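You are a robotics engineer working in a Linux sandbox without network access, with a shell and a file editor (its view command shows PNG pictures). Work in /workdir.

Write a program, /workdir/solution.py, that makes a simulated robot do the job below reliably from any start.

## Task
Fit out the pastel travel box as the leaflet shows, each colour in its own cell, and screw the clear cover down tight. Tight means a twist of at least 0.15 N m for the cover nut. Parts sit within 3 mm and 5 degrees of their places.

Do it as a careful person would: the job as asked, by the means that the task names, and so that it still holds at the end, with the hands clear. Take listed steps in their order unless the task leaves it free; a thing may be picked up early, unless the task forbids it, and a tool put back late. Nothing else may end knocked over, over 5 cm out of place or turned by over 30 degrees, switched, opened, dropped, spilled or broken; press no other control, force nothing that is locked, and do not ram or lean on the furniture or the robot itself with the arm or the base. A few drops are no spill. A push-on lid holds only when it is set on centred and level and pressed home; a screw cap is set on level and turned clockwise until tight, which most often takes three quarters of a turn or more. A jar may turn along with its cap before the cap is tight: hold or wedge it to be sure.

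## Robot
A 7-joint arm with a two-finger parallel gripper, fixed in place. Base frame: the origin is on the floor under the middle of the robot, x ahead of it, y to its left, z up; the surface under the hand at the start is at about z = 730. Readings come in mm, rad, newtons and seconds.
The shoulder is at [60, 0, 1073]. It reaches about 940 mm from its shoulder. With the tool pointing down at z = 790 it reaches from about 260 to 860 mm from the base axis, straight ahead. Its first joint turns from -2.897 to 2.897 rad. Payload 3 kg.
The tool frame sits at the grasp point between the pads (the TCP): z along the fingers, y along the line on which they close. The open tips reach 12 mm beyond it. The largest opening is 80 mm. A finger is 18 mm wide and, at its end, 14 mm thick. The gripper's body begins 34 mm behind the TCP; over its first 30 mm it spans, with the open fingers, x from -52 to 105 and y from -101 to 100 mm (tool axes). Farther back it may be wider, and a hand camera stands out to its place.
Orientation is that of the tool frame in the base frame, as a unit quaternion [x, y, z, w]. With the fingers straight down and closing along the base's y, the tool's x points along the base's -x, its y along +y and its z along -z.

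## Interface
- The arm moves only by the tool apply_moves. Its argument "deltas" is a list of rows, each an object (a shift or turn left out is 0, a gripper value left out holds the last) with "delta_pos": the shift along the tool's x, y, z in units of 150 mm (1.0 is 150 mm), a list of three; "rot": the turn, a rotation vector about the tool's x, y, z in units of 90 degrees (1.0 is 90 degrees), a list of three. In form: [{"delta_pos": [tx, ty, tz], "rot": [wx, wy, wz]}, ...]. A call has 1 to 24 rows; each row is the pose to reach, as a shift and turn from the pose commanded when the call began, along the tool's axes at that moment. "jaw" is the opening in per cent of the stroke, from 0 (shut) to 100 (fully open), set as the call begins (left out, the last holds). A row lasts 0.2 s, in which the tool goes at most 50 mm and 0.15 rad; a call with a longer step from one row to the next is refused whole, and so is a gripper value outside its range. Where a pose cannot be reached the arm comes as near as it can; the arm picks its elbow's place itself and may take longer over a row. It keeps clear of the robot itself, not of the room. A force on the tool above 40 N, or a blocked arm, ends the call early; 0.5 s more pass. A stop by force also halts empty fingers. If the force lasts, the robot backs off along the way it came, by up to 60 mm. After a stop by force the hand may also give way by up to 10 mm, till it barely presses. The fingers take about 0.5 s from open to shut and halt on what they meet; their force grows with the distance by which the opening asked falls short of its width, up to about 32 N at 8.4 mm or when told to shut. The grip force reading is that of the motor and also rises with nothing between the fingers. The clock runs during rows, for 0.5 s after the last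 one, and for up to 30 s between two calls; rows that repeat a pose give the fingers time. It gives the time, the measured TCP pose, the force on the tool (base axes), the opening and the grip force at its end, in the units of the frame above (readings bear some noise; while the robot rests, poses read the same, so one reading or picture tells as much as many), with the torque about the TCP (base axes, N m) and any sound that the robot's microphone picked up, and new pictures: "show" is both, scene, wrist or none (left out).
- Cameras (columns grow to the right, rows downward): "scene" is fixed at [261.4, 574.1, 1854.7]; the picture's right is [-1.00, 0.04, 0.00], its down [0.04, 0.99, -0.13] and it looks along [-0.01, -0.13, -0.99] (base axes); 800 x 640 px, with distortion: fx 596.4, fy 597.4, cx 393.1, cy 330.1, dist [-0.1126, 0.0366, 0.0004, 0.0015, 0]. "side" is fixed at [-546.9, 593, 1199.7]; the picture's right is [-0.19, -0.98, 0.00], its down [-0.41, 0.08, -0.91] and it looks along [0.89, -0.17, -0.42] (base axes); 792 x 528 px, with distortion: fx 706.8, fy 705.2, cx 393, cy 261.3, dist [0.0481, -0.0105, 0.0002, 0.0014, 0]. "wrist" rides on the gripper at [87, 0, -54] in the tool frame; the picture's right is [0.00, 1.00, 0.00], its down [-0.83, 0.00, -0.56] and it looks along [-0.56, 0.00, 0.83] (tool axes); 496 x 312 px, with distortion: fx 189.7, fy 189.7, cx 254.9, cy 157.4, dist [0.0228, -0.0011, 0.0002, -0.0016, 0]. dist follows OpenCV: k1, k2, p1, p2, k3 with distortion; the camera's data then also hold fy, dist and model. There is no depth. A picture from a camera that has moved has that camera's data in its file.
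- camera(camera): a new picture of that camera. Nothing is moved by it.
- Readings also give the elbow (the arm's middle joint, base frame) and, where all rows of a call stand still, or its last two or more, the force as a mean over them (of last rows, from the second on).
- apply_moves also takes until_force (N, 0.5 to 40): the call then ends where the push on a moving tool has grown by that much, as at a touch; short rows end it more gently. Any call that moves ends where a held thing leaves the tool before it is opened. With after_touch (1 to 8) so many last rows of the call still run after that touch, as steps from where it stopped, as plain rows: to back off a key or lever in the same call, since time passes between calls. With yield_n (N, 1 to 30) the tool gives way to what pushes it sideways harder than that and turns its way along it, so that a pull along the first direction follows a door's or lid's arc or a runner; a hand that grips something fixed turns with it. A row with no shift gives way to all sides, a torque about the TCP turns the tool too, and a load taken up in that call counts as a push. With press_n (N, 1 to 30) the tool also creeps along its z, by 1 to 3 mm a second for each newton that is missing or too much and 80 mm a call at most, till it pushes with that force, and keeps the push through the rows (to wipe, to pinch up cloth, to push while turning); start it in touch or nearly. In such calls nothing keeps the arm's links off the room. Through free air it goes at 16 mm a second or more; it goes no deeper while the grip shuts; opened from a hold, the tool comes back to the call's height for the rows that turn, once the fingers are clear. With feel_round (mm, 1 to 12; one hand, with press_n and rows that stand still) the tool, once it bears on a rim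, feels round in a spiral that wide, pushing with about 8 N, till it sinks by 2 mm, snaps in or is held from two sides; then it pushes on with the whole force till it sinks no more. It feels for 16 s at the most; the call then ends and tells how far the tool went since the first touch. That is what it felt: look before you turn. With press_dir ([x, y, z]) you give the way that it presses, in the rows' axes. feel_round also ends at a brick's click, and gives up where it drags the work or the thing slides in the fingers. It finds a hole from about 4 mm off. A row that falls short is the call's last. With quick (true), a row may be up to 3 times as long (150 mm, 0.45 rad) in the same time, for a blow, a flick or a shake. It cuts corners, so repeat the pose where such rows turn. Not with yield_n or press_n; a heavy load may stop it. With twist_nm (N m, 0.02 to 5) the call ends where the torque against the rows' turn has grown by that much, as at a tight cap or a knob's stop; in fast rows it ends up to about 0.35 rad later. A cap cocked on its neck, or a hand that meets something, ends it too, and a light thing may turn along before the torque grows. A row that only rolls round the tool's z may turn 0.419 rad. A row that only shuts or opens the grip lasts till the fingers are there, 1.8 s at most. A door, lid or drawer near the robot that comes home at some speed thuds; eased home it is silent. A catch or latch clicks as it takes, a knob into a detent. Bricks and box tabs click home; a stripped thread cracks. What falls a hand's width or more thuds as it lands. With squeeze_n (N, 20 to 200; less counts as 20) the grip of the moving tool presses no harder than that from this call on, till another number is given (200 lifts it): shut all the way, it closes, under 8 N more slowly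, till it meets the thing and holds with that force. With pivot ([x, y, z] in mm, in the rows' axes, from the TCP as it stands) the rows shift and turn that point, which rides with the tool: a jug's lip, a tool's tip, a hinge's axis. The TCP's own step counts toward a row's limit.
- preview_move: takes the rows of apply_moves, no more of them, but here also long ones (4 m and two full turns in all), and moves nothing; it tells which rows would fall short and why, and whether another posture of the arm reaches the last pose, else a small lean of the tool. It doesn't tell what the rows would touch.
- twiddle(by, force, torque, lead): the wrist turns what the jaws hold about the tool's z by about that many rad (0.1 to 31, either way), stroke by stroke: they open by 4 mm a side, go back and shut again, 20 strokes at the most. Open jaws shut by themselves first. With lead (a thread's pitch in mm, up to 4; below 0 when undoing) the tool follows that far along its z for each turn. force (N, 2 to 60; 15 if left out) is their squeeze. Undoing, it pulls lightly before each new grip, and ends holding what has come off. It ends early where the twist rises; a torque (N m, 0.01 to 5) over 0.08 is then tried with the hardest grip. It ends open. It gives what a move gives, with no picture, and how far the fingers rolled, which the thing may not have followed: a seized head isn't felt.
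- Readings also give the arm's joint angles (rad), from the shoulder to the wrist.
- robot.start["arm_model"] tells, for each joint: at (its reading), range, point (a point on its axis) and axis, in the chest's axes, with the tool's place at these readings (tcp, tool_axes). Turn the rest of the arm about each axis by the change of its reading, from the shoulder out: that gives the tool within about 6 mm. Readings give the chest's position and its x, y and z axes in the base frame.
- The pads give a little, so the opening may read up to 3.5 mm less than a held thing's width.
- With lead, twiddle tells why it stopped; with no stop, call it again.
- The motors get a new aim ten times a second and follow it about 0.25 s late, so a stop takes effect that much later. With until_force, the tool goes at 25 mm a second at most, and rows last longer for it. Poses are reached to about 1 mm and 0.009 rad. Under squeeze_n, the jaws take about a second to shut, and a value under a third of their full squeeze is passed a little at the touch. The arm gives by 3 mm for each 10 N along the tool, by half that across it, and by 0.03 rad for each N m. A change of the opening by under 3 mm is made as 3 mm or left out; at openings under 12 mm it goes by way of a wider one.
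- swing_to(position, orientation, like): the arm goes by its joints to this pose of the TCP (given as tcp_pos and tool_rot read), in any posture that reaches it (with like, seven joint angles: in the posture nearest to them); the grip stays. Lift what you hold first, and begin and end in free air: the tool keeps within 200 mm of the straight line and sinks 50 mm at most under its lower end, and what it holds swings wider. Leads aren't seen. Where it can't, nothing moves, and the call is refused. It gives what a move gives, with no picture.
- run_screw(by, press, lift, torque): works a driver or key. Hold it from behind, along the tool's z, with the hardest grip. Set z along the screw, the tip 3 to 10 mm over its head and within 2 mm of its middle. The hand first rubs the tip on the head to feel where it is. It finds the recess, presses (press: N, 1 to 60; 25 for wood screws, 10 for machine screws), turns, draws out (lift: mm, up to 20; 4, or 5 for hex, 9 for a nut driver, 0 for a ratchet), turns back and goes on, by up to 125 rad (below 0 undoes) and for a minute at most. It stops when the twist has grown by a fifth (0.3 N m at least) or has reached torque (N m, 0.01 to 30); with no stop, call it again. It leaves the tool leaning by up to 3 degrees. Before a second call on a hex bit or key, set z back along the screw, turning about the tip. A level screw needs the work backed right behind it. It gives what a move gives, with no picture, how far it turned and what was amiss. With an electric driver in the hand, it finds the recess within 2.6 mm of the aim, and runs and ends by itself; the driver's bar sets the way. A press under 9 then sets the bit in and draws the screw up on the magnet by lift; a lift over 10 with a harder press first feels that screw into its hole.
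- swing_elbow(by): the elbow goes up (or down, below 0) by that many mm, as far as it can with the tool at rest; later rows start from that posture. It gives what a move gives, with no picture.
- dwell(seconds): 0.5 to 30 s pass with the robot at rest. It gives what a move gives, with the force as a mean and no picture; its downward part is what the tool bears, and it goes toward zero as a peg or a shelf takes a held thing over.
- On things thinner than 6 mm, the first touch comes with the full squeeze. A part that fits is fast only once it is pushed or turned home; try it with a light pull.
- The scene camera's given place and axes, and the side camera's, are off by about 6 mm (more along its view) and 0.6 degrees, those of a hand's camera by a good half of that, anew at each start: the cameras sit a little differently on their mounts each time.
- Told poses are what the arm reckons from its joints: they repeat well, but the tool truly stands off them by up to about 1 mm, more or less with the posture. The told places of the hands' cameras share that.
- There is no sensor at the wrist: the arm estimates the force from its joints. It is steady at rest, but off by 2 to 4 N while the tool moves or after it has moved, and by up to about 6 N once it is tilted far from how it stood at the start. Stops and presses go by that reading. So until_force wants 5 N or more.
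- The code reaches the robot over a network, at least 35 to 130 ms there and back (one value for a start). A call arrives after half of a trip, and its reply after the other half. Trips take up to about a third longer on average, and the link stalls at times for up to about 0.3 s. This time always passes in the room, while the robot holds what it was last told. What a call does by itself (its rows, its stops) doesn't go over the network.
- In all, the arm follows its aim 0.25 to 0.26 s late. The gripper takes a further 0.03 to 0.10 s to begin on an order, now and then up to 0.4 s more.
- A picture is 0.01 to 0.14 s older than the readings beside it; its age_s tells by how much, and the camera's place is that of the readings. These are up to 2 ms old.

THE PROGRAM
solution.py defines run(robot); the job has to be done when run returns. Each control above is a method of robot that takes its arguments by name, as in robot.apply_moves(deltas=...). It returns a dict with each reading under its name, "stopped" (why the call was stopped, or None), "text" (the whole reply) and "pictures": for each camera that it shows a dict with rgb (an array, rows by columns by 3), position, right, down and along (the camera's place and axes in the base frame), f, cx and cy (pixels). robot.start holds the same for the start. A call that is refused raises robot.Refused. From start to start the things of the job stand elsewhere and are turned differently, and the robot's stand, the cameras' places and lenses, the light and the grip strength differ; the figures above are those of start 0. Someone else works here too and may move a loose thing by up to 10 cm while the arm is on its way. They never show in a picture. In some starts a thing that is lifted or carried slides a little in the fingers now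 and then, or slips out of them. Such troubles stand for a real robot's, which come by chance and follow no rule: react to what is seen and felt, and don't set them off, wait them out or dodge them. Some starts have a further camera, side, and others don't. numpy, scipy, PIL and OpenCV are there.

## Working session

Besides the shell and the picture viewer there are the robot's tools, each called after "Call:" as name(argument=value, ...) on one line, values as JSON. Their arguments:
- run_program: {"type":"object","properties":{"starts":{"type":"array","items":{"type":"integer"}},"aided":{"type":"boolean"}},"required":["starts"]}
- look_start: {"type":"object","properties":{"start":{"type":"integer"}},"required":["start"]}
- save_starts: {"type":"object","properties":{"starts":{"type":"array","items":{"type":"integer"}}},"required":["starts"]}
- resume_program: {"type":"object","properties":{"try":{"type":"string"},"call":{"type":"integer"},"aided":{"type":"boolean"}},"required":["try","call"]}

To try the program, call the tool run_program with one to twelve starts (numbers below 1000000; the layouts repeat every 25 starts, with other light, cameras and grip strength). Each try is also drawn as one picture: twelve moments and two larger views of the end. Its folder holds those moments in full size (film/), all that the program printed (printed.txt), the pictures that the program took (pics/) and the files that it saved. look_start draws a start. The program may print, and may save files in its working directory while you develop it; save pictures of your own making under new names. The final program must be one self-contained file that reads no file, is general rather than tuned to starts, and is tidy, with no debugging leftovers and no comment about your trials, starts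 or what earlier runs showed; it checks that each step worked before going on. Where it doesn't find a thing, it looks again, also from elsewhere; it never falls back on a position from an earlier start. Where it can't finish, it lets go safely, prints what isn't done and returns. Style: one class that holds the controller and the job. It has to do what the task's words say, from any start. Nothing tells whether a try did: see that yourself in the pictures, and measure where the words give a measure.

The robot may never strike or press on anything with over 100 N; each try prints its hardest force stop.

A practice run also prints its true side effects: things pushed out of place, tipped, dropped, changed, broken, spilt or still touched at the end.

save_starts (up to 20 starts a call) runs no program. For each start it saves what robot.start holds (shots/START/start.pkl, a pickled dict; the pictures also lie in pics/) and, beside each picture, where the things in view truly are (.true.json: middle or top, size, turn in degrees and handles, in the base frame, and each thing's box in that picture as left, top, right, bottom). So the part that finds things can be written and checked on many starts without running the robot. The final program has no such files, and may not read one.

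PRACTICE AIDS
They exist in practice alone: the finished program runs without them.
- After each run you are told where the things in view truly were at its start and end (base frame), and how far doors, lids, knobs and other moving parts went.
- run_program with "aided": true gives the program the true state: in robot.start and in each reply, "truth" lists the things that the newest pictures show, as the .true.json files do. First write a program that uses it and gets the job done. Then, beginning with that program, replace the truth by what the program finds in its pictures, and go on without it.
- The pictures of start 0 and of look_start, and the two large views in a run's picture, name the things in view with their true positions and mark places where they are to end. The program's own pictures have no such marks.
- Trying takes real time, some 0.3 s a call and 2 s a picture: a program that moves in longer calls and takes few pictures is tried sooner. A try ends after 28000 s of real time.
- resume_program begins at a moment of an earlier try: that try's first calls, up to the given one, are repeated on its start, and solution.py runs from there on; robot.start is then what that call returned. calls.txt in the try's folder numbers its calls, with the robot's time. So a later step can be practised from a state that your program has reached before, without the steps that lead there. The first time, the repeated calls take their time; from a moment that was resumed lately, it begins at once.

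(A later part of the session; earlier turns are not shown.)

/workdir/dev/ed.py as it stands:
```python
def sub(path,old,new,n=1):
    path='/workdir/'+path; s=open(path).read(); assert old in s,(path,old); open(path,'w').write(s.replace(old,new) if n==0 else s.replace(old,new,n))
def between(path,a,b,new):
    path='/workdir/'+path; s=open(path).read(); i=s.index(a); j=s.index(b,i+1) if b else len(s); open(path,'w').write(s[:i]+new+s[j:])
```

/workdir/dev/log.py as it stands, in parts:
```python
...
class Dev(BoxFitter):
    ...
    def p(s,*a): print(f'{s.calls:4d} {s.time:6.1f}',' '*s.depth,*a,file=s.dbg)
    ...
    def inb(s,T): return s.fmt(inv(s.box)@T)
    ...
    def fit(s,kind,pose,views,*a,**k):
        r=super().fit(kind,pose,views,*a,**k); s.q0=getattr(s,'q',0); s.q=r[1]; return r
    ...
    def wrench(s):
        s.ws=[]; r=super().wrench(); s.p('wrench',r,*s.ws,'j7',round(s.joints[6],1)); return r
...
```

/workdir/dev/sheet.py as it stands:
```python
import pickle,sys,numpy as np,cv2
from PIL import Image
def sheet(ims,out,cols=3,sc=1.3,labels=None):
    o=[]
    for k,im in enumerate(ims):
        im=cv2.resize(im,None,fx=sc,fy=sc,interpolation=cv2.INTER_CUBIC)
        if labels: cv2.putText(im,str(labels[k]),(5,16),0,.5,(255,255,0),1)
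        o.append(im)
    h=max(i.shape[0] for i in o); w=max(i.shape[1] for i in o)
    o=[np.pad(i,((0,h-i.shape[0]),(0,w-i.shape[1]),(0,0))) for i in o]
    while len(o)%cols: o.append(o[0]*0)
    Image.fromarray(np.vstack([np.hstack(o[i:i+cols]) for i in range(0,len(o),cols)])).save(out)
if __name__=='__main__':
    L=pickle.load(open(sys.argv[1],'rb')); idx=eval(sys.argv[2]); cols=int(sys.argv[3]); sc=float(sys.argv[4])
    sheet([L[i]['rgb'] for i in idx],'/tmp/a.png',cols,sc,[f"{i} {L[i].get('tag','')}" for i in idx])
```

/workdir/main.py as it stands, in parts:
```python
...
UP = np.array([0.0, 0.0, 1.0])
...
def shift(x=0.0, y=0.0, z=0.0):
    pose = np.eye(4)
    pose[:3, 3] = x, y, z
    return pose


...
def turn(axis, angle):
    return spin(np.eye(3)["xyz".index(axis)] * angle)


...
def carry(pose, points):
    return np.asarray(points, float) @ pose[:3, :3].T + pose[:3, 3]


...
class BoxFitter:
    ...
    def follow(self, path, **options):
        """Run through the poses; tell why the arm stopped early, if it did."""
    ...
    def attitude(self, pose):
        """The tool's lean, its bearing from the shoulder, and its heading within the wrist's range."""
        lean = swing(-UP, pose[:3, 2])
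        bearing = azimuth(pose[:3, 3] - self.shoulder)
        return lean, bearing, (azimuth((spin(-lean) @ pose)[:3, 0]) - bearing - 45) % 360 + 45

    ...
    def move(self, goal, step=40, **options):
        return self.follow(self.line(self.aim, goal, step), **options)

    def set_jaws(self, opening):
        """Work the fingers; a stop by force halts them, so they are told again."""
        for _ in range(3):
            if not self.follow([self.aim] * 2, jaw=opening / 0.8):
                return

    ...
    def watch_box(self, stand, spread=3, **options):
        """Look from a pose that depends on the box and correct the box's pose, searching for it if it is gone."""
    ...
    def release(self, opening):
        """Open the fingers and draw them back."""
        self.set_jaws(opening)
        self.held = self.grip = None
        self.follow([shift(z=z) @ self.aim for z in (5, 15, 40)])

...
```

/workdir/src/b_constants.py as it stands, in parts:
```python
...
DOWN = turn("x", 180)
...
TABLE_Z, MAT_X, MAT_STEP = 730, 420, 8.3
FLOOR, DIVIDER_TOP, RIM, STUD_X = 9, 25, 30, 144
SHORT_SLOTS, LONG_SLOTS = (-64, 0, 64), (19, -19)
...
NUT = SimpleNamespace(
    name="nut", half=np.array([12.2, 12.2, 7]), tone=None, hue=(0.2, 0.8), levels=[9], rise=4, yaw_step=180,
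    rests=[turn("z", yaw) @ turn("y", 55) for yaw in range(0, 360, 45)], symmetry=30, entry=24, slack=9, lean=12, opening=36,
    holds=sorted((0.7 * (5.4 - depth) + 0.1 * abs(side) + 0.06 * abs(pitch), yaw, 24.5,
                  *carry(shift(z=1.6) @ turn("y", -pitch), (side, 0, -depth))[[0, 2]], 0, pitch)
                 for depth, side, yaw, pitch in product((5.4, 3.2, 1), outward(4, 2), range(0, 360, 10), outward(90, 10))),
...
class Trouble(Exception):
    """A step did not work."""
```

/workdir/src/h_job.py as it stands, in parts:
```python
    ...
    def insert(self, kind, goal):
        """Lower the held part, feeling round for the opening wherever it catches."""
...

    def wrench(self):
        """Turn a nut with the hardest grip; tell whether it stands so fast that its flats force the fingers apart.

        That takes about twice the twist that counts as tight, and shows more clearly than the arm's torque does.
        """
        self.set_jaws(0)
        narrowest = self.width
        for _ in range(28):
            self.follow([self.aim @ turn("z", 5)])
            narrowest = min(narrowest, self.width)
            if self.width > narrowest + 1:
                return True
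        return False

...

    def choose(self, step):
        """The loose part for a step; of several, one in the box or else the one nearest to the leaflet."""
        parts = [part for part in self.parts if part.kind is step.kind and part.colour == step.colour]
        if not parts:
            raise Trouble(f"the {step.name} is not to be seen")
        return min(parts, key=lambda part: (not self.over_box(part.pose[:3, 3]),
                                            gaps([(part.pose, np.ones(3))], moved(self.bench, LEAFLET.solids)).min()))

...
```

```bash
cd /workdir && cat src/f_parts.py; cat dev/log.py dev/mk.sh dev/rs.sh dev/last.sh dev/tr.sh dev/fin.py dev/d.sh; ls runs | tail -30; df -h /workdir
```

```text
    # ---- the loose parts ----

    def plan(self, views, level, xs, ys):
        """Fuse views on a level above the mat into plans of oriented edges, warm colour and brightness."""
        x, y = np.meshgrid(xs, ys)
        points = carry(self.bench, np.dstack([x, y, 0 * x + level]))
        sums, total = np.zeros((4,) + x.shape, np.float32), 1e-3
        for view in views:
            image, valid = self.plan_view(view, self.bench @ shift(z=level), xs, ys,
                                          moved(self.bench, LEAFLET.solids[:1]))
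            weight = cv2.erode(np.uint8(valid), np.ones((3, 3))) * unit(points - self.eye(view)[:3, 3])[..., 2] ** 4
            logs = np.log(image / self.white + 15, dtype=np.float32)
            light = logs.mean(2, keepdims=True)
            tones = np.dstack([light, 2 * (logs - light)]) / 8
            square = ((cv2.Sobel(tones, -1, 1, 0) + 1j * cv2.Sobel(tones, -1, 0, 1)) ** 2).sum(2)
            edge = square / (abs(square) + 0.06 * np.sqrt(abs(square)) + 1e-9)
            sums += weight * np.array([edge.real, edge.imag, np.clip((logs @ WARM - 0.12) / 0.25, 0, 1), light[..., 0]])
            total = total + weight
        return sums / total

    @staticmethod
    def likeness(kind, plans, yaw, in_box):
        """How much the plans look like a part turned by yaw, at every place."""
        cosines, sines, warm, light = plans
        if kind is PASTEL or kind in DIVIDERS and in_box:
            end, side = kind.half[[0, 2]] - (1, 0.5)
            edge = cosines * np.cos(np.radians(2 * yaw), dtype="f") + sines * np.sin(np.radians(2 * yaw), dtype="f")
            sides = np.array([-taps(edge, yaw, np.linspace(6 - end, end - 6, 7), [y]).mean(0) for y in (-side, side)]
                             + [taps(edge, yaw, [x], (-4, 0, 4)).mean(0) for x in (-end, end)])
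            clutter = taps(abs(edge), yaw, np.linspace(9 - end, end - 9, 6), [0]).mean(0)
            return (sides.mean(0) + sides.min(0)) / 2 - 0.3 * clutter
        if kind in DIVIDERS:
            end = kind.half[0]
            line = taps(warm, yaw, np.arange(6 - end, end - 4, 8), [0])
            flanks = [taps(warm, yaw, np.arange(6 - end, end - 4, 16), [y]).mean(0) for y in (-16, 16)]
            beyond = taps(warm, yaw, (-end - 10, -end - 5, end + 5, end + 10), [0]).mean(0)
            return (line.min(0) + line.mean(0)) / 2 - 0.7 * np.maximum(*flanks) - 0.3 * beyond
        disc = cv2.blur(warm, (7, 7))
        disc = disc - (taps(disc, 0, (-17, 17), (-17, 17)).mean(0) + taps(disc, 45, (-17, 17), (-17, 17)).mean(0)) / 2
        if kind is NUT:
            return disc
        ring = np.minimum(*(taps(light, angle, (-3.5, 3.5), (-3.5, 3.5)).min(0) for angle in (0, 45))) - light
        return np.clip(taps(maximum_filter(ring, 5), yaw, (-STUD_X, STUD_X), [0]).min(0) * 5, 0, 1) * disc

    def candidates(self, views, kinds, xs, ys, ground=0):
        """Rough poses of parts, the likeliest first: beside the box or, with a ground, that high up in it."""
        x, y = np.meshgrid(xs, ys)
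        over_box = self.over_box(carry(self.bench, np.dstack([x, y, 0 * x])))
        found = {kind.name: [] for kind in kinds}
        for level in {level for kind in kinds for level in kind.levels}:
            plans = self.plan(views, ground + level, xs, ys)
            plans[:3] *= ~over_box | (ground > 0)
            for kind in (kind for kind in kinds if level in kind.levels):
                best, yaws = np.zeros(x.shape), np.zeros(x.shape)
                for yaw in np.arange(0, 180, kind.yaw_step):
                    score = self.likeness(kind, plans, yaw, ground > 0)
                    yaws[score > best] = yaw
                    best = np.maximum(best, score)
                peaks = (best == maximum_filter(best, 11)) & (best > 0.12) & (over_box == (ground > 0))
                found[kind.name] += [(s, self.bench @ shift(u, v, ground + level - kind.rise) @ turn("z", yaw))
                                     for s, u, v, yaw in zip(best[peaks], x[peaks], y[peaks], yaws[peaks])]
        return {name: sorted(poses, key=lambda c: -c[0]) for name, poses in found.items()}

    def over_box(self, points):
        return (abs(carry(inv(self.box), points)[..., :2]) < (164, 72)).all(-1)

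    def facing_views(self, views, pose, count=4):
        """The views that show a place best."""
        def merit(view):
            way = pose[:3, 3] - self.eye(view)[:3, 3]
            return self.sight(view, carry(pose, CORNERS * 12))[1].mean() * -way[2] / norm(way) ** 2

        return [view for view in sorted(views, key=merit, reverse=True)[:count] if merit(view) > 0]

    def examine(self, kind, pose, views, solids):
        """Fit a part at a rough pose: level on the ground or, where that is doubtful, as else it may lie."""
        quarter = uprighting(pose) if kind in DIVIDERS else np.eye(4)
        axes = abs(quarter[:3, :3])
        outside = abs(carry(inv(self.bench), pose[:3, 3])[0]) - MAT_X
        upright = shift(*pose[:3, 3]) @ turn("z", azimuth(pose[:3, 0]))
        level = upright @ inv(quarter)
        level[2, 3] = self.bench[2, 3] - MAT_STEP * (outside > 0) + axes[:, 2] @ kind.half
        spread = np.r_[axes @ (3, 3, 0.7), axes @ (0.3, 0.3, min(4, 200 / kind.half[0]) * (kind is not NUT))]
        best, quality = (pose, 0) if self.over_box(pose[:3, 3]) else self.fit(kind, level, views, spread, solids)
        on_edge = abs(outside) < kind.half[0]
        if quality < 0.5 or on_edge:
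            handicap, freedom = 0.02 if on_edge else 0.08, min(6, 400 / kind.half[0])
            for guess in [pose] + [upright @ rest for rest in kind.rests]:
                other, agreement = self.fit(kind, guess, views, (3, 3, 4, 6, freedom, freedom), solids)
                if agreement - handicap > quality:
                    best, quality = other, agreement - handicap
        if kind is NUT and angle_between(best[:3, 2], UP) > 10:
            best = best @ turn("z", azimuth(best[2]))
        return best @ uprighting(best) if kind is PASTEL else best, quality

    def detect(self, kind, guesses, views, place):
        """Add to the known parts those of a kind that the views bear out, at lists of rough poses or at its place."""
        def examine(pose):
            return self.examine(kind, pose, self.facing_views(views, pose), taken)

        wanted = [step.colour for step in self.steps if step.kind is kind and not step.done]
        taken, found = self.scenery(), []
        occupied = [solid for solid in taken if solid[1] is not COVER.half] + moved(self.bench, HOLDERS) * (kind is NUT)
        fits = [] if place is None else [(*examine(place @ shift(z=3)), 0.3, True)]
        for candidates in guesses:
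            tried = []
            for score, pose in candidates:
                fresh = all(norm((pose - other)[:2, 3]) > 12 for other in tried) and len(tried) < len(wanted) + 5
                if fresh and gaps([(pose, np.array([2, 2, 1]))], occupied).min() > 0:
                    tried.append(pose)
                    fits.append((*examine(pose), score, False))
        for pose, quality, _, fitted in sorted(fits, key=lambda f: -f[1] - 0.3 * f[2]):
            free = fitted or gaps(moved(pose, kind.solids), taken).min() > -3
            if quality > 0.33 and free and self.has_hue(kind, pose, views):
                found.append(SimpleNamespace(kind=kind, pose=pose, quality=quality, colour=None))
                taken = taken + moved(pose, kind.solids)
        self.parts += self.name_colours(found, wanted, views) if kind is PASTEL else found[:len(wanted)]

    def name_colours(self, pastels, colours, views):
        """Match pastels with colours one to one, leaving out those that look like none."""
        misfits = np.array([[self.misfit(shade, colour) for colour in colours]
                            for shade in (self.shade(PASTEL, part.pose, views) for part in pastels)]).reshape(-1, len(colours))
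        costs = np.minimum(misfits, 0.5) - 0.6 * np.array([part.quality for part in pastels])[:, None]
        for row, column in zip(*linear_sum_assignment(costs)):
            pastels[row].colour = colours[column] if misfits[row, column] < 0.5 else None
        return [part for part in pastels if part.colour]

    @staticmethod
    def misfit(shade, colour):
        return norm((shade - SHADES[colour]) * (1, 0.7, 0.6))

    def look_at(self, spots, height):
        """Views of points from given headings, each from a little elsewhere than before."""
        views = []
        for point, yaw in spots:
            try:
                self.travel(self.vantage(point + self.random.uniform(-15, 15, 3), yaw, height))
                views.append(self.look())
            except Trouble:
                continue
        return views

    def survey(self, step=None):
        """Look over the whole bench and find the loose parts anew; look for a step's part in the box too."""
        spots = ([(x, 110, -90) for x in (0, 250, 430)] + [(x, -110, -90) for x in (430, 250, 0, -250, -480)]
                 + [(x, 110, -90) for x in (-250, -480)] + [(x, 0, 0) for x in range(-540, 441, 140)])
        views = self.look_at([(carry(self.bench, (x, y, 10)), yaw) for x, y, yaw in spots], 230)
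        self.bench, _ = self.fit(MAT, self.bench, views, (2, 1, 0, 0, 0, 0.3), self.fixtures(), 20)
        kinds = [kind for kind in KINDS if any(other.kind is kind and not other.done for other in self.steps)]
        candidates = self.candidates(views, kinds, np.arange(-660, 500, CELL), np.arange(-206, 290, CELL))
        guesses = {kind.name: [candidates[kind.name]] for kind in kinds}
        if step:
            close = self.look_at([(carry(self.box, (x, 0, RIM)), yaw) for yaw in (-90, 0) for x in (-110, 0, 110)], 160)
            xs, ys = (np.arange(-230, 231, CELL) + middle for middle in (inv(self.bench) @ self.box)[:2, 3])
            guesses[step.kind.name] += [self.candidates(close, [step.kind], xs, ys, ground)[step.kind.name]
                                        for ground in (FLOOR, 20, RIM)]
            views += close
        self.parts = []
        for kind in kinds:
            self.detect(kind, guesses[kind.name], views, self.box @ step.place if step and step.kind is kind else None)

    def shade(self, kind, pose, views):
        """Two measures of a part's hue, and its brightness against the ground round it."""
        shades, top = [], kind.half[2] * (kind not in DIVIDERS)
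        for view in self.facing_views(views, pose):
            face = np.median(self.colours([view], pose @ shift(z=top), kind.half[:2] * 0.6), 0)
            ground = np.median(self.colours([view], pose @ shift(z=-top), (70, 70)), 0)
            red, green, blue = np.log(face / self.white + 10)
            shades.append([red - green, green - blue, np.log((face.max() + 10) / (ground.max() + 10))])
        return np.median(shades or [np.zeros(3)], 0)

    def has_hue(self, kind, pose, views):
        """Whether a divider or a nut has the colour of its material."""
        if not hasattr(kind, "hue"):
            return True
        hue = self.shade(kind, pose, views)[:2]
        return norm(hue) > 0.4 * norm(kind.hue) and abs(azimuth(hue) - azimuth(kind.hue)) < 15



import pickle, time, traceback
np.set_printoptions(precision=1,suppress=True,linewidth=200)
class Dev(BoxFitter):
    def __init__(s,robot):
        s.log=[]; s.tag=''; s.t0=time.time(); s.time=0; s.calls=0; s.dbg=open('dbg.txt','w',buffering=1); s.states=[]; s.depth=0; super().__init__(robot); s.calls=0
    def p(s,*a): print(f'{s.calls:4d} {s.time:6.1f}',' '*s.depth,*a,file=s.dbg)
    def note(s,r):
        s.time=r['time_s']; s.reply=r; s.calls+=1; super().note(r); getattr(s,'ws',[]).append(s.width)
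        snd=[l for l in r['text'].split('\n') if 'sound' in l.lower()]
        if s.bench is not None and (r['stopped'] or snd or 'strokes' in r): s.p('STOP' if r['stopped'] else 'note',s.inb(s.tool),'F',s.box[:3,:3].T@s.force,'w',s.width,(r['stopped'] or '')[:90],snd or '',r.get('fingers rolled',''))
        return r
    def look(s,camera='wrist'):
        o=s.robot.camera(camera=camera); s.calls+=1; p=o['pictures'][camera]; v=s.view_of(p,camera=='wrist'); v.n=len(s.log)
        s.log.append(dict(p,tool=s.tool,width=s.width,cam=camera,tag=s.tag,truth=o.get('truth'),time=s.time,box=s.box,grip=s.grip,held=s.held and s.held.kind.name,done=[t.done for t in s.steps])); return v
    def fmt(s,L): return f"[{L[0,3]:.1f} {L[1,3]:.1f} {L[2,3]:.1f} | {azimuth(L[:3,0]):.1f} p{np.degrees(np.arcsin(np.clip(L[2,0],-1,1))):.1f} r{np.degrees(np.arctan2(L[2,1],abs(L[2,2]))):.1f}]"
    def loc(s,T): return s.fmt(inv(s.bench)@T)
    def inb(s,T): return s.fmt(inv(s.box)@T)
    def save(s):
        pickle.dump(dict(log=s.log,box=s.box,bench=s.bench,lens=s.lens,white=s.white,start={k:v for k,v in s.robot.start.items() if k!='pictures'}),open('log.pkl','wb'))
    def snap(s):
        s.states.append(dict(call=s.calls,box=s.box,bench=s.bench,lens=s.lens,white=s.white,aim=s.aim,done=[t.done for t in s.steps],parts=[(p.kind.name,p.colour,p.pose,p.quality) for p in s.parts]))
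        pickle.dump(s.states,open('states.pkl','wb'))
    def fit(s,kind,pose,views,*a,**k):
        r=super().fit(kind,pose,views,*a,**k); s.q0=getattr(s,'q',0); s.q=r[1]; return r
    def settle(s,g):
        e=inv(g)@s.tool; c=s.calls; super().settle(g)
        if s.calls>c and (norm(e[:3,3])>2 or abs(s.joints[2])>.6): s.p('settle',s.loc(g),e[:3,3],rotation_of(e),s.joints)
    def find_box(s):
        super().find_box(); s.p('box',s.loc(s.box),'lens',s.lens[:3,3],rotation_of(s.lens))
    def push(s,a,way,*o):
        s.p('push',s.loc(a),s.bench[:3,:3].T@way); r=super().push(a,way,*o); s.p('pushed',round(r,1)); return r
    def survey(s,*a):
        s.tag='survey'; super().survey(*a); s.p('survey',len(s.parts),'to pic',len(s.log)-1)
        for p in s.parts: s.p('   ',p.colour or p.kind.name,round(p.quality,2),s.loc(p.pose))
    def plan_grasp(s,*a):
        t=time.time(); g=super().plan_grasp(*a); s.gt=time.time()-t
        if g: s.g=g
        elif len(a)<3: s.p('no grasp',s.loc(a[0].pose),round(s.gt,1))
        return g
    def drag(s,a,b):
        s.p('drag',s.loc(a),'->',s.loc(b)); return super().drag(a,b)
    def locate(s,part,views):
        try: super().locate(part,views)
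        finally: s.p('locate',[v.n for v in views],part.colour or '',s.loc(part.pose),round(part.quality,2))
    def take(s,part,place):
        s.tag='take'
        try: return super().take(part,place)
        finally:
            if hasattr(s,'g'): s.p('take',s.loc(s.g.tool),f'gap {s.g.gap:.1f} cost {s.g.cost:.1f} direct {s.g.direct} t {s.gt:.1f} w {s.width}',s.fmt(s.grip) if s.held else '')
    def fit_box(s,pose,view,spread):
        p,q=super().fit_box(pose,view,spread); s.p('box',[view.n],s.fmt(inv(s.box)@p),round(s.q0,2),round(s.q,2),'LOW'*int(q<.3)); return p,q
    def measure_grip(s,view,*a):
        r=super().measure_grip(view,*a); s.p('grip',view.n,s.fmt(s.grip),round(s.q0,2),round(s.q,2),round(r,1)); return r
    def present(s,step):
        s.tag='present'; g=super().present(step); s.p('goal',s.inb(g),'off',s.fmt(inv(g)@s.tool)); return g
    def wrench(s):
        s.ws=[]; r=super().wrench(); s.p('wrench',r,*s.ws,'j7',round(s.joints[6],1)); return r
    def press(s,*a):
        r=super().press(*a); s.p('proud',round(r,1)); return r
    def deviation(s,step,view):
        s.tag='inspect'; r=np.eye(4)
        try: r=super().deviation(step,view); return r
        finally: s.p('inspect',view.n,s.fmt(r),round(s.q,2))
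    def restore(s,S):
        s.box,s.bench,s.lens,s.white,s.aim=(np.array(S[k]) for k in ('box','bench','lens','white','aim'))
        for t,d in zip(s.steps,S['done']): t.done=d
        s.parts=[SimpleNamespace(kind=[k for k in KINDS if k.name==n][0],colour=c,pose=np.array(p),quality=q) for n,c,p,q in S['parts']]
    def rise(s,h):
        super().rise(h)
    def set_down(s,pose):
        s.p('set down',s.loc(pose)); super().set_down(pose)
    def install(s,step):
        s.snap(); s.p('==',s.steps.index(step) if False else [t is step for t in s.steps].index(True),step.colour or step.kind.name,f'real {time.time()-s.t0:.0f}'); s.depth=2
        try: super().install(step)
        except Trouble as t: s.p('TROUBLE',t); raise
        finally: s.depth=0
    def regain_box(s):
        b=s.box; super().regain_box(); s.p('regain',len(s.log)-1,s.fmt(inv(b)@s.box))
    def let_go(s):
        s.p('== recover'); s.tag='recover'
        try: super().let_go()
        except Trouble as t: s.p('TROUBLE',t); raise
def run(robot):
    s=Dev(robot)
    try: s.work()
    except Exception: s.p(traceback.format_exc()); raise
    finally: s.save(); print('done',sum(t.done for t in s.steps),'real',round(time.time()-s.t0))
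#!/bin/bash
# mk.sh [dev files...] : builds main.py from src and solution.py = main + dev files
cd /workdir; cat src/*.py > main.py; cat main.py "$@" > solution.py
#!/bin/bash
# rs.sh run index 'python statements using s'
cd /workdir; python dev/st.py $1 $2 > /tmp/state.py; printf 'def JOB(s):\n    %s\n' "$3" >> /tmp/state.py; dev/mk.sh dev/log.py /tmp/state.py dev/x9.py; python -c "import solution"
#!/bin/bash
d=$(ls -d /workdir/runs/* | tail -1); echo $d; sed 's/stopped in row \([0-9]*\): the force on the tool changed.*/row \1/; s/^.\{12\}//' $d/dbg.txt | grep -v "${1:-XXX}" | cut -c1-140 | head -${2:-60}
#!/bin/bash
# tr.sh prefix : troubles per run
for d in /workdir/runs/$1_*; do echo "# $(basename $d)"; awk '/== [0-9]/{s=$4" "$5} /TROUBLE|sound|Error|left the/{sub(/ +TROUBLE/,""); print "  ["s"]",substr($0,1,150)}' $d/dbg.txt; done
import sys; sys.path.insert(0,'/workdir/dev')
from off import *
def errs(l):
    T=l['truth'] or []; B=l['box']; D=[carry(inv(B),t['centre']) for t in T if 'div' in t['name']]
    if len(D)<5: return None
    off=np.mean(D,0); E={}
    for t in T:
        if 'pastel' in t['name'] and 'box' not in t['name']:
            x,y,z=carry(inv(B),t['centre'])-off
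            if abs(x)<130 and abs(y)<55: E[int((x+128)//64+4*((57-y)//38))]=np.array([wrap(x-32,64),wrap(y,38)])
    return E
for p in sorted(glob.glob('/workdir/runs/'+sys.argv[1]+'_*'),key=lambda p:int(p.split('start')[1])):
    L=pickle.load(open(p+'/log.pkl','rb'))['log']; o=[]
    for n in (17,18,19,20):
        A={}
        for l in L:
            if sum(l['done'])==min(n,19) and (E:=errs(l)):
                for k,e in E.items():
                    if n==20 or k not in A: A[k]=e
        if A: V=np.array(list(A.values())); o.append(f"{norm(V,axis=1).max():.1f}{V.mean(0)}")
    print(p.split('start')[1],*o)
#!/bin/bash
# d.sh run [from-pattern] [lines]
grep -v '^.\{12\}     [a-z]' /workdir/runs/$1/dbg.txt | sed 's/stopped in row \([0-9]*\): the force on the tool changed.*/row \1/' | cut -c1-150 | awk -v p="$2" 'f||$0~p{f=1;print}' | head -${3:-60}
023_start3
023_start4
023_start5
023_start6
023_start7
023_start8
024_start6
025_start5
026_start5
027_start5
028_start5
029_start5
030_start5
031_start10
031_start11
031_start12
031_start13
031_start14
031_start15
031_start16
031_start17
031_start18
031_start19
031_start20
031_start9
032_start17
033_start17
034_start18
035_start18
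036_start18
Filesystem      Size  Used Avail Use% Mounted on
/dev/vda        252G  5.1G   77G   7% /
```

```bash
cd /workdir && for r in 034_start18 035_start18 036_start18; do echo "## $r"; cut -c1-260 runs/$r/dbg.txt | head -50; done; tail -30 runs/036_start18/calls.txt | cut -c1-200; cat dev/x9.py dev/st.py
```

```text
## 034_start18
   0 1077.5  time_s: 1077.5
tcp_pos: [549.8, 72.2, 788.5]
tool_rot: [0.644, 0.765, -0.001, 0.001]
ft_force: [-0.6, -0.7, -0.4]
mean force: [-0.57, -0.61, -0.51]
moment: [-0.09, -0.19, 0.04]
width: 39.6
gripper_force: 0.1
joint angles: [0.735, 0.483, -0.508, 2.361, 0.592, 0.414, 1.127]
elbow: [242.9, 112.1, 1319.1]
chest position: [0.0, -0.0, 1073.2]
chest axes: [[1.0, 0.0, 0.0], [0.0, 1.0, 0.0], [0.0, 0.0, 1.0]]
fingers rolled: 1.92
strokes: 3
stopped: the twist at the wrist rose to the torque asked for
   1 1078.7  [-0.07, -0.06, 0.1] 28.0 23.3
   2 1079.8  1 0.7 0.28 [-0.2 -1.1 -0.2]
   3 1080.9  2 2.0 0.21 [-1.4  0.8  0.6]
   4 1082.1  3 2.7 0.21 [-0.1 -0.7 -0.3]
   5 1083.2  4 3.9 0.22 [-0.5 -0.1 -0.4]
   6 1084.4  5 4.9 0.29 [ 0.5 -1.2 -0.3]
   7 1085.5  6 5.7 0.33 [ 0.1 -1.2 -0.2]
   8 1086.7  7 6.8 0.31 [ 0.2 -1.1 -0.8]
   9 1087.8  8 7.5 0.43 [-1.8 -0.5  0.1]
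  10 1089.0  10 9.7 0.43 [-1.5 -0.8  1.3]
  11 1090.1  12 11.8 0.51 [ 0.1 -1.   0.6]
  12 1091.3  15 14.9 0.43 [ 0.2 -0.1  0.3]
  13 1092.4  18 17.8 0.28 [ 0.3 -0.9  0. ]
  14 1093.6  22 22.0 0.38 [ 0.9 -1.4  0.9]
  15 1094.7  26 25.9 0.27 [-0.2 -0.8  0.9]
  16 1095.9  20 20.1 0.19 [ 1.  -0.7 -0.1]
  17 1097.0  14 14.1 0.12 [-2.5  0.3  1.2]
  18 1098.2  8 8.7 -0.01 [-0.4  0.7  0. ]
  19 1099.3  0 0.4 -0.01 [-0.4  0.   0.4]
  20 1100.5  -6 -5.5 -0.06 [ 0.   0.  -0.7]
  21 1101.6  -12 -11.6 0.13 [-1.   0.2  0.2]
  22 1102.8  -18 -17.7 0.14 [0.3 0.9 0. ]
  27 1107.5  box [0] [0.1 -1.2 0.0 | 0.3 p0.0 r0.0] 0.53 0.5 
## 035_start18
  63 1126.0  free 0:0.03 3:-0.02 6:-0.01 9:0.12 6:0.13 3:0.18 0:0.15 sd 0.01 w 39.6 39.6
 190 1224.5  tighten 0:0.25 2:0.26 4:0.33 6:0.34 9:0.31 12:0.36 15:0.25 18:0.26 21:0.17 24:0.20 28:0.22 32:0.09 36:0.01 40:-0.05 sd 0.03 w 23.3 25.0
 200 1232.3  open 0:-0.01 sd 0.0 w 35.8 35.8
 273 1289.3  again 0:-0.05 2:-0.14 4:-0.06 6:-0.11 9:-0.04 12:0.04 15:0.28 18:0.42 sd 0.04 w 23.3 24.7
 410 1395.5  undo 0:0.43 -2:0.30 -4:0.11 -6:0.09 -9:0.10 -12:0.15 -15:0.16 -18:0.10 -24:0.14 -30:0.08 -38:0.13 -46:0.15 -54:0.10 -62:0.17 -70:0.15 sd 0.01 w 23.3 23.5
## 036_start18
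   0  699.0  == 18 nut real 0
   2  702.0    locate [0]  [381.6 63.3 7.4 | 0.0 p0.0 r0.0] 0.57
   4  703.3    locate [0, 1]  [381.8 63.8 7.6 | 0.0 p0.0 r-0.0] 0.59
   8  708.4    take [381.6 63.3 15.6 | -110.0 p-0.0 r-0.0] gap 3.5 cost 0.0 direct True t 0.1 w 24.5 [-0.1 0.0 8.3 | -110.0 p-0.0 r0.0]
  10  710.5    box [2] [0.4 -0.3 0.0 | -0.0 p0.0 r0.0] 0.63 0.61 
  10  710.5    grip 2 [-0.7 0.4 7.8 | -110.0 p0.1 r0.2] 0.59 0.65 1.0
  12  711.8    box [3] [-0.0 0.2 0.0 | 0.0 p0.0 r0.0] 0.59 0.55 
  12  711.8    grip 3 [-0.9 0.4 7.6 | -110.0 p0.2 r0.4] 0.59 0.66 0.3
  13  712.7    goal [144.5 -0.9 48.6 | -80.0 p-0.5 r-0.0] off [0.2 0.1 -20.2 | 0.0 p0.1 r-0.1]
  14  714.3    STOP [144.1 -1.2 55.0 | -80.1 p-0.6 r0.1] F [-0.7 -1.3  1.4] w 24.2 stopped in row 5: the force on the tool changed by as much as was asked; the commanded pos  
  18  717.9    box [4] [0.3 -0.3 0.0 | -0.1 p0.0 r0.0] 0.58 0.51 
  21  780.5    note [145.2 -2.4 53.5 | 109.6 p-0.7 r-0.2] F [-0.3 -0.1  0.5] w 37.4   18.85
  27  790.3    box [5] [0.9 -0.8 0.0 | -0.4 p0.0 r0.0] 0.57 0.49 
  30  854.0    note [144.9 -2.9 51.3 | 110.4 p-0.2 r-0.9] F [-0.3 -0.7  0.6] w 37.4   18.85
  36  863.8    box [6] [0.8 -0.9 0.0 | -0.4 p0.0 r0.0] 0.56 0.48 
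  39  884.7    STOP [143.8 0.2 50.4 | -103.1 p-0.2 r0.0] F [-1.5 -0.9  1. ] w 37.2 it turns too hard, or the strokes slip, at about 0.42 N m  0.628
  44  889.3    box [7] [-0.4 -0.2 0.0 | -0.0 p0.0 r0.0] 0.6 0.56 
  57  900.4    wrench True 24.5 24.7 25.0 25.0 24.7 24.2 23.5 23.3 23.8 24.2 24.7 j7 -0.1
  62  905.4    box [8] [0.4 -0.2 0.0 | -0.1 p0.0 r0.0] 0.55 0.55 
  62  905.4    inspect 8 [-0.2 0.0 -0.3 | -0.4 p-0.0 r-0.0] 0.63
  62  905.4  == 19 nut real 154
  65  908.2    locate [9]  [186.1 -121.6 6.6 | -0.0 p-0.0 r-0.0] 0.66
  67  910.1    locate [9, 10]  [186.0 -121.3 7.5 | -0.0 p0.0 r-0.0] 0.64
  71  915.4    take [186.1 -121.6 14.8 | -110.0 p0.0 r-0.0] gap 2.8 cost 0.4 direct True t 0.3 w 25.0 [0.3 0.0 8.4 | -110.0 p-0.0 r0.0]
  73  917.9    box [11] [-0.4 0.6 0.0 | 0.0 p0.0 r0.0] 0.61 0.59 
  73  917.9    grip 11 [-0.4 0.0 7.9 | -110.0 p0.1 r0.2] 0.63 0.7 0.8
  75  919.2    box [12] [0.1 -0.0 0.0 | 0.0 p0.0 r0.0] 0.57 0.51 
  75  919.2    grip 12 [-0.5 0.3 8.2 | -110.0 p0.2 r0.4] 0.62 0.66 0.4
  76  920.1    goal [-143.6 -0.5 49.2 | -80.0 p-0.5 r-0.0] off [0.3 0.1 -20.3 | -0.0 p0.1 r0.2]
  77  921.8    STOP [-143.6 -0.2 55.3 | -80.0 p-0.6 r-0.2] F [-0.2 -1.6 -0.3] w 25.0 stopped in row 6: the force on the tool changed by as much as was asked; the commanded pos  
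  81  926.2    box [13] [0.1 -0.2 0.0 | 0.1 p0.0 r0.0] 0.53 0.5 
  84  989.6    note [-143.7 -0.9 53.3 | 132.8 p-0.4 r-0.2] F [ 0.8 -1.  -1.1] w 39.6   19.024
  90  999.6    box [14] [1.3 -0.4 0.0 | 0.1 p0.0 r0.0] 0.54 0.53 
  93 1063.6    note [-142.4 -2.5 49.7 | 132.2 p-0.1 r-0.0] F [-0.7 -0.6 -0.1] w 38.4   19.024
  99 1073.6    box [15] [0.6 -0.5 0.0 | 0.1 p0.0 r0.0] 0.56 0.54 
 102 1104.2    STOP [-143.1 -0.9 49.7 | -44.2 p-0.3 r0.0] F [-1.4 -0.4  0.7] w 38.4 it turns too hard, or the strokes slip, at about 0.58 N m  1.763
 107 1108.0    box [16] [0.2 0.3 0.0 | -0.1 p0.0 r0.0] 0.56 0.52 
 114 1114.7    wrench True 24.0 23.3 23.5 24.0 24.5 j7 -0.6
 119 1119.3    box [17] [-0.0 0.1 0.0 | -0.1 p0.0 r0.0] 0.54 0.51 
 119 1119.3    inspect 17 [0.3 -0.2 -0.3 | -0.1 p0.0 r-0.0] 0.63
600 999.7 s camera
601 1000.5 s apply_moves
602 1001.8 s apply_moves
603 1063.6 s twiddle
604 1064.6 s apply_moves
605 1065.7 s apply_moves
606 1066.5 s apply_moves
607 1069.0 s apply_moves
608 1073.6 s apply_moves
609 1073.6 s camera
610 1074.4 s apply_moves
611 1076.0 s apply_moves
612 1104.2 s twiddle
613 1105.2 s apply_moves
614 1106.3 s apply_moves
615 1107.1 s apply_moves
616 1108.0 s apply_moves
617 1108.1 s camera
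618 1108.9 s apply_moves
619 1110.5 s apply_moves
620 1111.6 s apply_moves
621 1112.4 s apply_moves
622 1113.2 s apply_moves
623 1114.0 s apply_moves
624 1114.7 s apply_moves
625 1115.9 s apply_moves
626 1117.0 s apply_moves
627 1117.8 s apply_moves
628 1119.3 s apply_moves
629 1119.4 s camera

def run(robot):
    s=Dev(robot); s.restore(STATE)
    try: JOB(s)
    except Exception: s.p(traceback.format_exc()[-200:].replace('\n',' ')); print('failed')
    finally: s.save()
# st.py run index -> prints STATE=... for a resume
import sys,pickle,numpy as np
S=pickle.load(open('/workdir/runs/'+sys.argv[1]+'/states.pkl','rb'))[int(sys.argv[2])]
def c(x):
    if isinstance(x,np.ndarray): return x.tolist()
    if isinstance(x,(list,tuple)): return [c(y) for y in x]
    if isinstance(x,np.generic): return x.item()
    return x
print('\nSTATE=',{k:c(v) for k,v in S.items()}); print('call',S['call'],'done',sum(S['done']),file=sys.stderr)
```

```bash
cd /workdir && python dev/fin.py 031; cat dev/off.py dev/ed.py dev/sm.py; cat runs/036_start18/printed.txt; ls runs/036_start18
```

```text
9
10 1.0[-0.1 -0.1] 1.1[-0.1 -0.1] 1.2[-0.4  0. ] 1.3[-0.2 -0. ]
11 2.2[ 0.2 -0.3] 2.3[ 0.2 -0.3] 1.6[ 0.2 -0.4] 2.2[ 0.  -0.2]
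12 1.5[ 0.  -0.3] 1.5[ 0.1 -0.3] 1.6[ 0.2 -0.1] 1.7[ 0.2 -0.1]
13 2.7[0.4 0. ] 2.0[ 0.2 -0.2] 2.5[-0. -0.] 2.1[-0.4 -0.1]
14 1.2[ 0.1 -0.1] 1.3[ 0.1 -0.1] 1.6[-0.  -0.1] 1.4[ 0.  -0.2]
15 1.6[ 0.6 -0.4] 1.6[ 0.6 -0.4] 2.0[ 0.7 -0.7] 1.4[ 0.4 -0.5]
16 1.0[0.1 0.1] 1.0[0.1 0.1] 0.8[-0.1 -0.1] 1.1[0.2 0.2]
17 1.2[-0.4 -0.1] 1.3[ 0.2 -0.1]
18 1.3[ 0.3 -0.1] 1.4[ 0.3 -0.1] 1.5[-0.2  0.2] 3.0[0.6 1.5]
19 1.1[0.8 0. ] 1.1[0.8 0. ] 1.1[ 0.2 -0. ] 1.3[0.6 0.2]
20 1.5[-0.2  0.1] 1.5[-0.2  0.1] 1.5[-0.4  0. ] 1.6[-0.2  0.1]
import sys,pickle,json,glob,time; sys.path.insert(0,'/workdir'); sys.path.insert(0,'/workdir/dev')
from main import *
from sheet import sheet
np.set_printoptions(precision=1,suppress=True,linewidth=200)
KN={k.name:k for k in KINDS}
def load(path):
    if not path.startswith('/'): path='/workdir/runs/'+path
    D=pickle.load(open(path+'/log.pkl','rb')); f=BoxFitter(SimpleNamespace(start=D['start'])); f.path=path
    f.box,f.bench,f.lens=D['box'],D['bench'],D['lens']; V=[]; f.aim=f.tool
    if 'leaflet' in D: f.bench=D['leaflet']@shift(19.3,-152.6)
    for i,l in enumerate(D['log']):
        f.tool=l['tool']; f.width=l['width']; v=f.view_of(l,l['cam']=='wrist'); v.tag=l['tag']; v.truth=l['truth']; v.n=i; v.rgb=l['rgb']; v.l=l; V.append(v)
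    f.D=D
    if 'white' in D: f.white=D['white']
    else: w=np.median(f.colours(V[2:12],f.box@shift(z=9),(110,35)),0); f.white=w/w.mean()
    return f,V
def state(f,i):
    S=pickle.load(open(f.path+'/states.pkl','rb'))[i]; f.box,f.aim=S['box'],S['aim']
    for t,d in zip(f.steps,S['done']): t.done=d
    f.parts=[SimpleNamespace(kind=KN[n],colour=c,pose=p,quality=q) for n,c,p,q in S['parts']]
def at(f,v):
    f.tool=f.aim=v.l['tool']; f.width=v.l['width']; f.box=v.l['box']; f.grip=v.l['grip']; f.held=v.l['held'] and SimpleNamespace(kind=KN[v.l['held']],colour=None)
    for t,d in zip(f.steps,v.l['done']): t.done=d
def truths(V):
    T=[]
    for v in V:
        for t in v.truth or []:
            if not any(u['name']==t['name'] and norm(np.subtract(u['centre'],t['centre']))<8 for u in T): T.append(t)
    return T
def fmt(L): return f"[{L[0,3]:.1f} {L[1,3]:.1f} {L[2,3]:.1f} | {azimuth(L[:3,0]):.1f} p{np.degrees(np.arcsin(np.clip(L[2,0],-1,1))):.1f} r{np.degrees(np.arctan2(L[2,1],abs(L[2,2]))):.1f}]"
def loc(s,T): return fmt(inv(s.bench)@T)
def draw(f,v,items,sc=2):
    im=cv2.resize(v.rgb,None,fx=sc,fy=sc,interpolation=cv2.INTER_CUBIC)
    for kind,pose in items:
        e=kind.edges; c=inv(pose)@f.eye(v); fa=(np.einsum("nfk,nk->nf", e[:, 4:], c[:3, 3] - e[:, 0]) > 0).any(1)
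        px,ok=f.sight(v,carry(pose,e[:,0]))
        for p in px[ok&fa]: cv2.circle(im,tuple(np.round(((p+.5)*sc-.5)*16).astype(int)),10,(0,255,0),-1,cv2.LINE_AA,4)
    return im
RUNS={int(p.split('start')[1]):p for p in sorted(glob.glob('/workdir/runs/009_*')+glob.glob('/workdir/runs/010_*'))}
def sub(path,old,new,n=1):
    path='/workdir/'+path; s=open(path).read(); assert old in s,(path,old); open(path,'w').write(s.replace(old,new) if n==0 else s.replace(old,new,n))
def between(path,a,b,new):
    path='/workdir/'+path; s=open(path).read(); i=s.index(a); j=s.index(b,i+1) if b else len(s); open(path,'w').write(s[:i]+new+s[j:])
import sys,re,glob
for p in sorted(glob.glob('/workdir/runs/'+sys.argv[1]+'_*'),key=lambda p:int(p.split('start')[1])):
    out=[];cur=None;pres=False
    for l in open(p+'/dbg.txt'):
        w=l.split()
        if len(w)>3 and w[2]=='==' and w[3]!='recover': cur=[w[3],0,'']; out.append(cur); pres=False
        elif cur and len(w)>3:
            if w[2]=='goal': pres=True
            elif w[2]=='STOP' and pres and 'twist' not in l: cur[1]+=1
            elif w[2] in('proud','box'): pres=False; cur[1]-=(w[2]=='proud' and not cur[2]); cur[2]=cur[2] or (' ' if w[2]=='proud' else '')
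            elif w[2]=='inspect':
                m=re.search(r'\[(\S+) (\S+) (\S+) \| (\S+)',l); e=[float(x) for x in m.groups()]
                if (e[0]**2+e[1]**2)**.5>float(sys.argv[2]) or abs(e[3])>2 or float(w[-1])<.4: cur[2]=f'({e[0]},{e[1]},{e[3]}° q{w[-1]})'
            elif w[2]=='TROUBLE': cur[2]+='!'
            elif w[2] in('set','shove'): cur[2]+=w[2][:2]
    print(p.split('start')[1],' '.join(f"{n}{'w'*max(0,k-1)}{e.strip()}" for n,k,e in out if k>1 or e.strip()))
calls.txt
dbg.txt
film
film.png
log.pkl
pics
printed.txt
solution.py
states.pkl
```

```bash
cd /workdir && cp src/h_job.py /tmp/h_job_twiddle.py && python - <<'E'
import sys; sys.path.insert(0,'dev')
from ed import *
between('src/h_job.py','    def wrench(self):','    def choose(self, step):','''    def wrench(self, way):
        """Give a nut three quarters of a turn; tell whether it stood so fast that its flats forced the fingers apart.

        That takes about twice the twist that counts as tight, and shows more clearly than the arm's torque does.
        """
        self.set_jaws(0)
        narrowest = self.width
        for _ in range(18):
            if self.width < 20:
                raise Trouble("the fingers do not hold the nut")
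            self.follow([self.aim @ shift(z=PITCH * angle / 360) @ turn("z", angle) for angle in (7.5 * way, 15 * way)])
            narrowest = min(narrowest, self.width)
            if self.width > narrowest + 1:
                return True
        return False

    def tighten(self, step):
        """Screw a nut down till it is tight; if it binds before it is down, undo it a little and go on."""
        def over(height):
            bearing = self.attitude(self.box @ step.place @ DOWN)[1]
            return shift(*carry(self.box @ step.place, UP * height)) @ turn("z", bearing + 225 + 135 * way) @ DOWN

        proud, way = 5, 1
        for _ in range(20):
            view = self.watch_box(lambda: over(50), 4, jaw=NUT.opening / 0.8)
            nut, quality = self.fit(NUT, self.box @ step.place @ shift(z=proud), [view], (0.3, 0.3, 3, 0, 0, 0))
            if quality < 0.3:
                raise Trouble("the nut is not on its stud")
            proud = max(0, (nut - self.box @ step.place)[2, 3])
            self.move(over(30))
            self.move(over(proud + 8.5), 5, until_force=8)
            fast = self.wrench(way) and way > 0
            self.release(NUT.opening)
            if fast and proud < 2.5:
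                return
            way = -1 if fast else 1
        raise Trouble("the nut does not get tight")

''')
sub('src/b_constants.py','FLOOR, DIVIDER_TOP, RIM, STUD_X = 9, 25, 30, 144','FLOOR, RIM, STUD_X, PITCH = 9, 30, 144, 1')
sub('dev/log.py',"""    def wrench(s):
        s.ws=[]; r=super().wrench(); s.p('wrench',r,*s.ws,'j7',round(s.joints[6],1)); return r""","""    def wrench(s,w):
        s.ws=[]; a=s.inb(s.tool); j=s.joints[6]; r=super().wrench(w); s.p('wrench',r,a,*s.ws,'j7',round(j,1),round(s.joints[6],1),'F',s.force); return r""")
E
grep -n DIVIDER_TOP src/*.py; dev/rs.sh 031_start18 18 '[s.persist(s.install,t) for t in s.steps[18:]]'
```

```text
call 510 done 18
```

Call:
resume_program(try="031_start18", call=510, aided=true)

```text
start 18: the program ran to its end; ended at 1305 s after 486 calls; force stops 0; side effects: none; picture: runs/037_start18/film.png
truly, at the start (base frame, mm): pastel travel box middle [543.0, -72.0, 764.0], turned -90.0 degrees; short divider middle [642.0, 208.0, 747.0], turned 0.0 degrees; short divider middle [671.0, -23.0, 747.0], turned -90.0 degrees; short divider middle [672.0, -175.0, 747.0], turned -90.0 degrees; long divider middle [398.0, -73.0, 747.0], turned -90.0 degrees; long divider middle [434.0, -73.0, 747.0], turned -90.0 degrees; jumbo pastel middle [531.0, 221.0, 748.0], turned -90.0 degrees; jumbo pastel middle [505.0, 300.0, 748.0], turned 37.0 degrees; jumbo pastel middle [367.0, 147.0, 748.0], turned -90.0 degrees; jumbo pastel middle [399.0, 287.0, 748.0], turned 147.0 degrees; jumbo pastel middle [575.0, 297.0, 748.0], turned 101.0 degrees; jumbo pastel middle [653.0, 371.0, 739.0], turned -172.0 degrees; jumbo pastel middle [389.0, 465.0, 739.0], turned -91.0 degrees; jumbo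 pastel middle [591.0, 139.0, 748.0], turned -94.0 degrees; jumbo pastel middle [565.0, 422.0, 739.0], turned 87.0 degrees; jumbo pastel middle [653.0, 279.0, 748.0], turned -159.0 degrees
truly, at the end (base frame, mm): pastel travel box middle [553.0, -79.0, 764.0], turned -90.0 degrees; short divider middle [562.0, -143.0, 755.0], turned 0.0 degrees; short divider middle [563.0, -15.0, 755.0], turned 0.0 degrees; short divider middle [563.0, -79.0, 755.0], turned 0.0 degrees; long divider middle [544.0, -79.0, 755.0], turned -90.0 degrees; long divider middle [582.0, -79.0, 755.0], turned -90.0 degrees; jumbo pastel middle [602.0, 16.0, 756.0], turned -91.0 degrees; jumbo pastel middle [601.0, -47.0, 756.0], turned -91.0 degrees; jumbo pastel middle [600.0, -113.0, 756.0], turned -90.0 degrees; jumbo pastel middle [600.0, -176.0, 756.0], turned 89.0 degrees; jumbo pastel middle [563.0, 17.0, 756.0], turned 90.0 degrees; jumbo pastel middle [563.0, -46.0, 756.0], turned 90.0 degrees; jumbo pastel middle [563.0, -112.0, 756.0], turned -91.0 degrees; jumbo pastel middle [562.0, -176.0, 756.0], turned -91.0 degrees; jumbo pastel middle [526.0, 17.0, 756.0], turned 89.0 degrees; jumbo pastel middle [526.0, -46.0, 756.0], turned 89.0 degrees
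```

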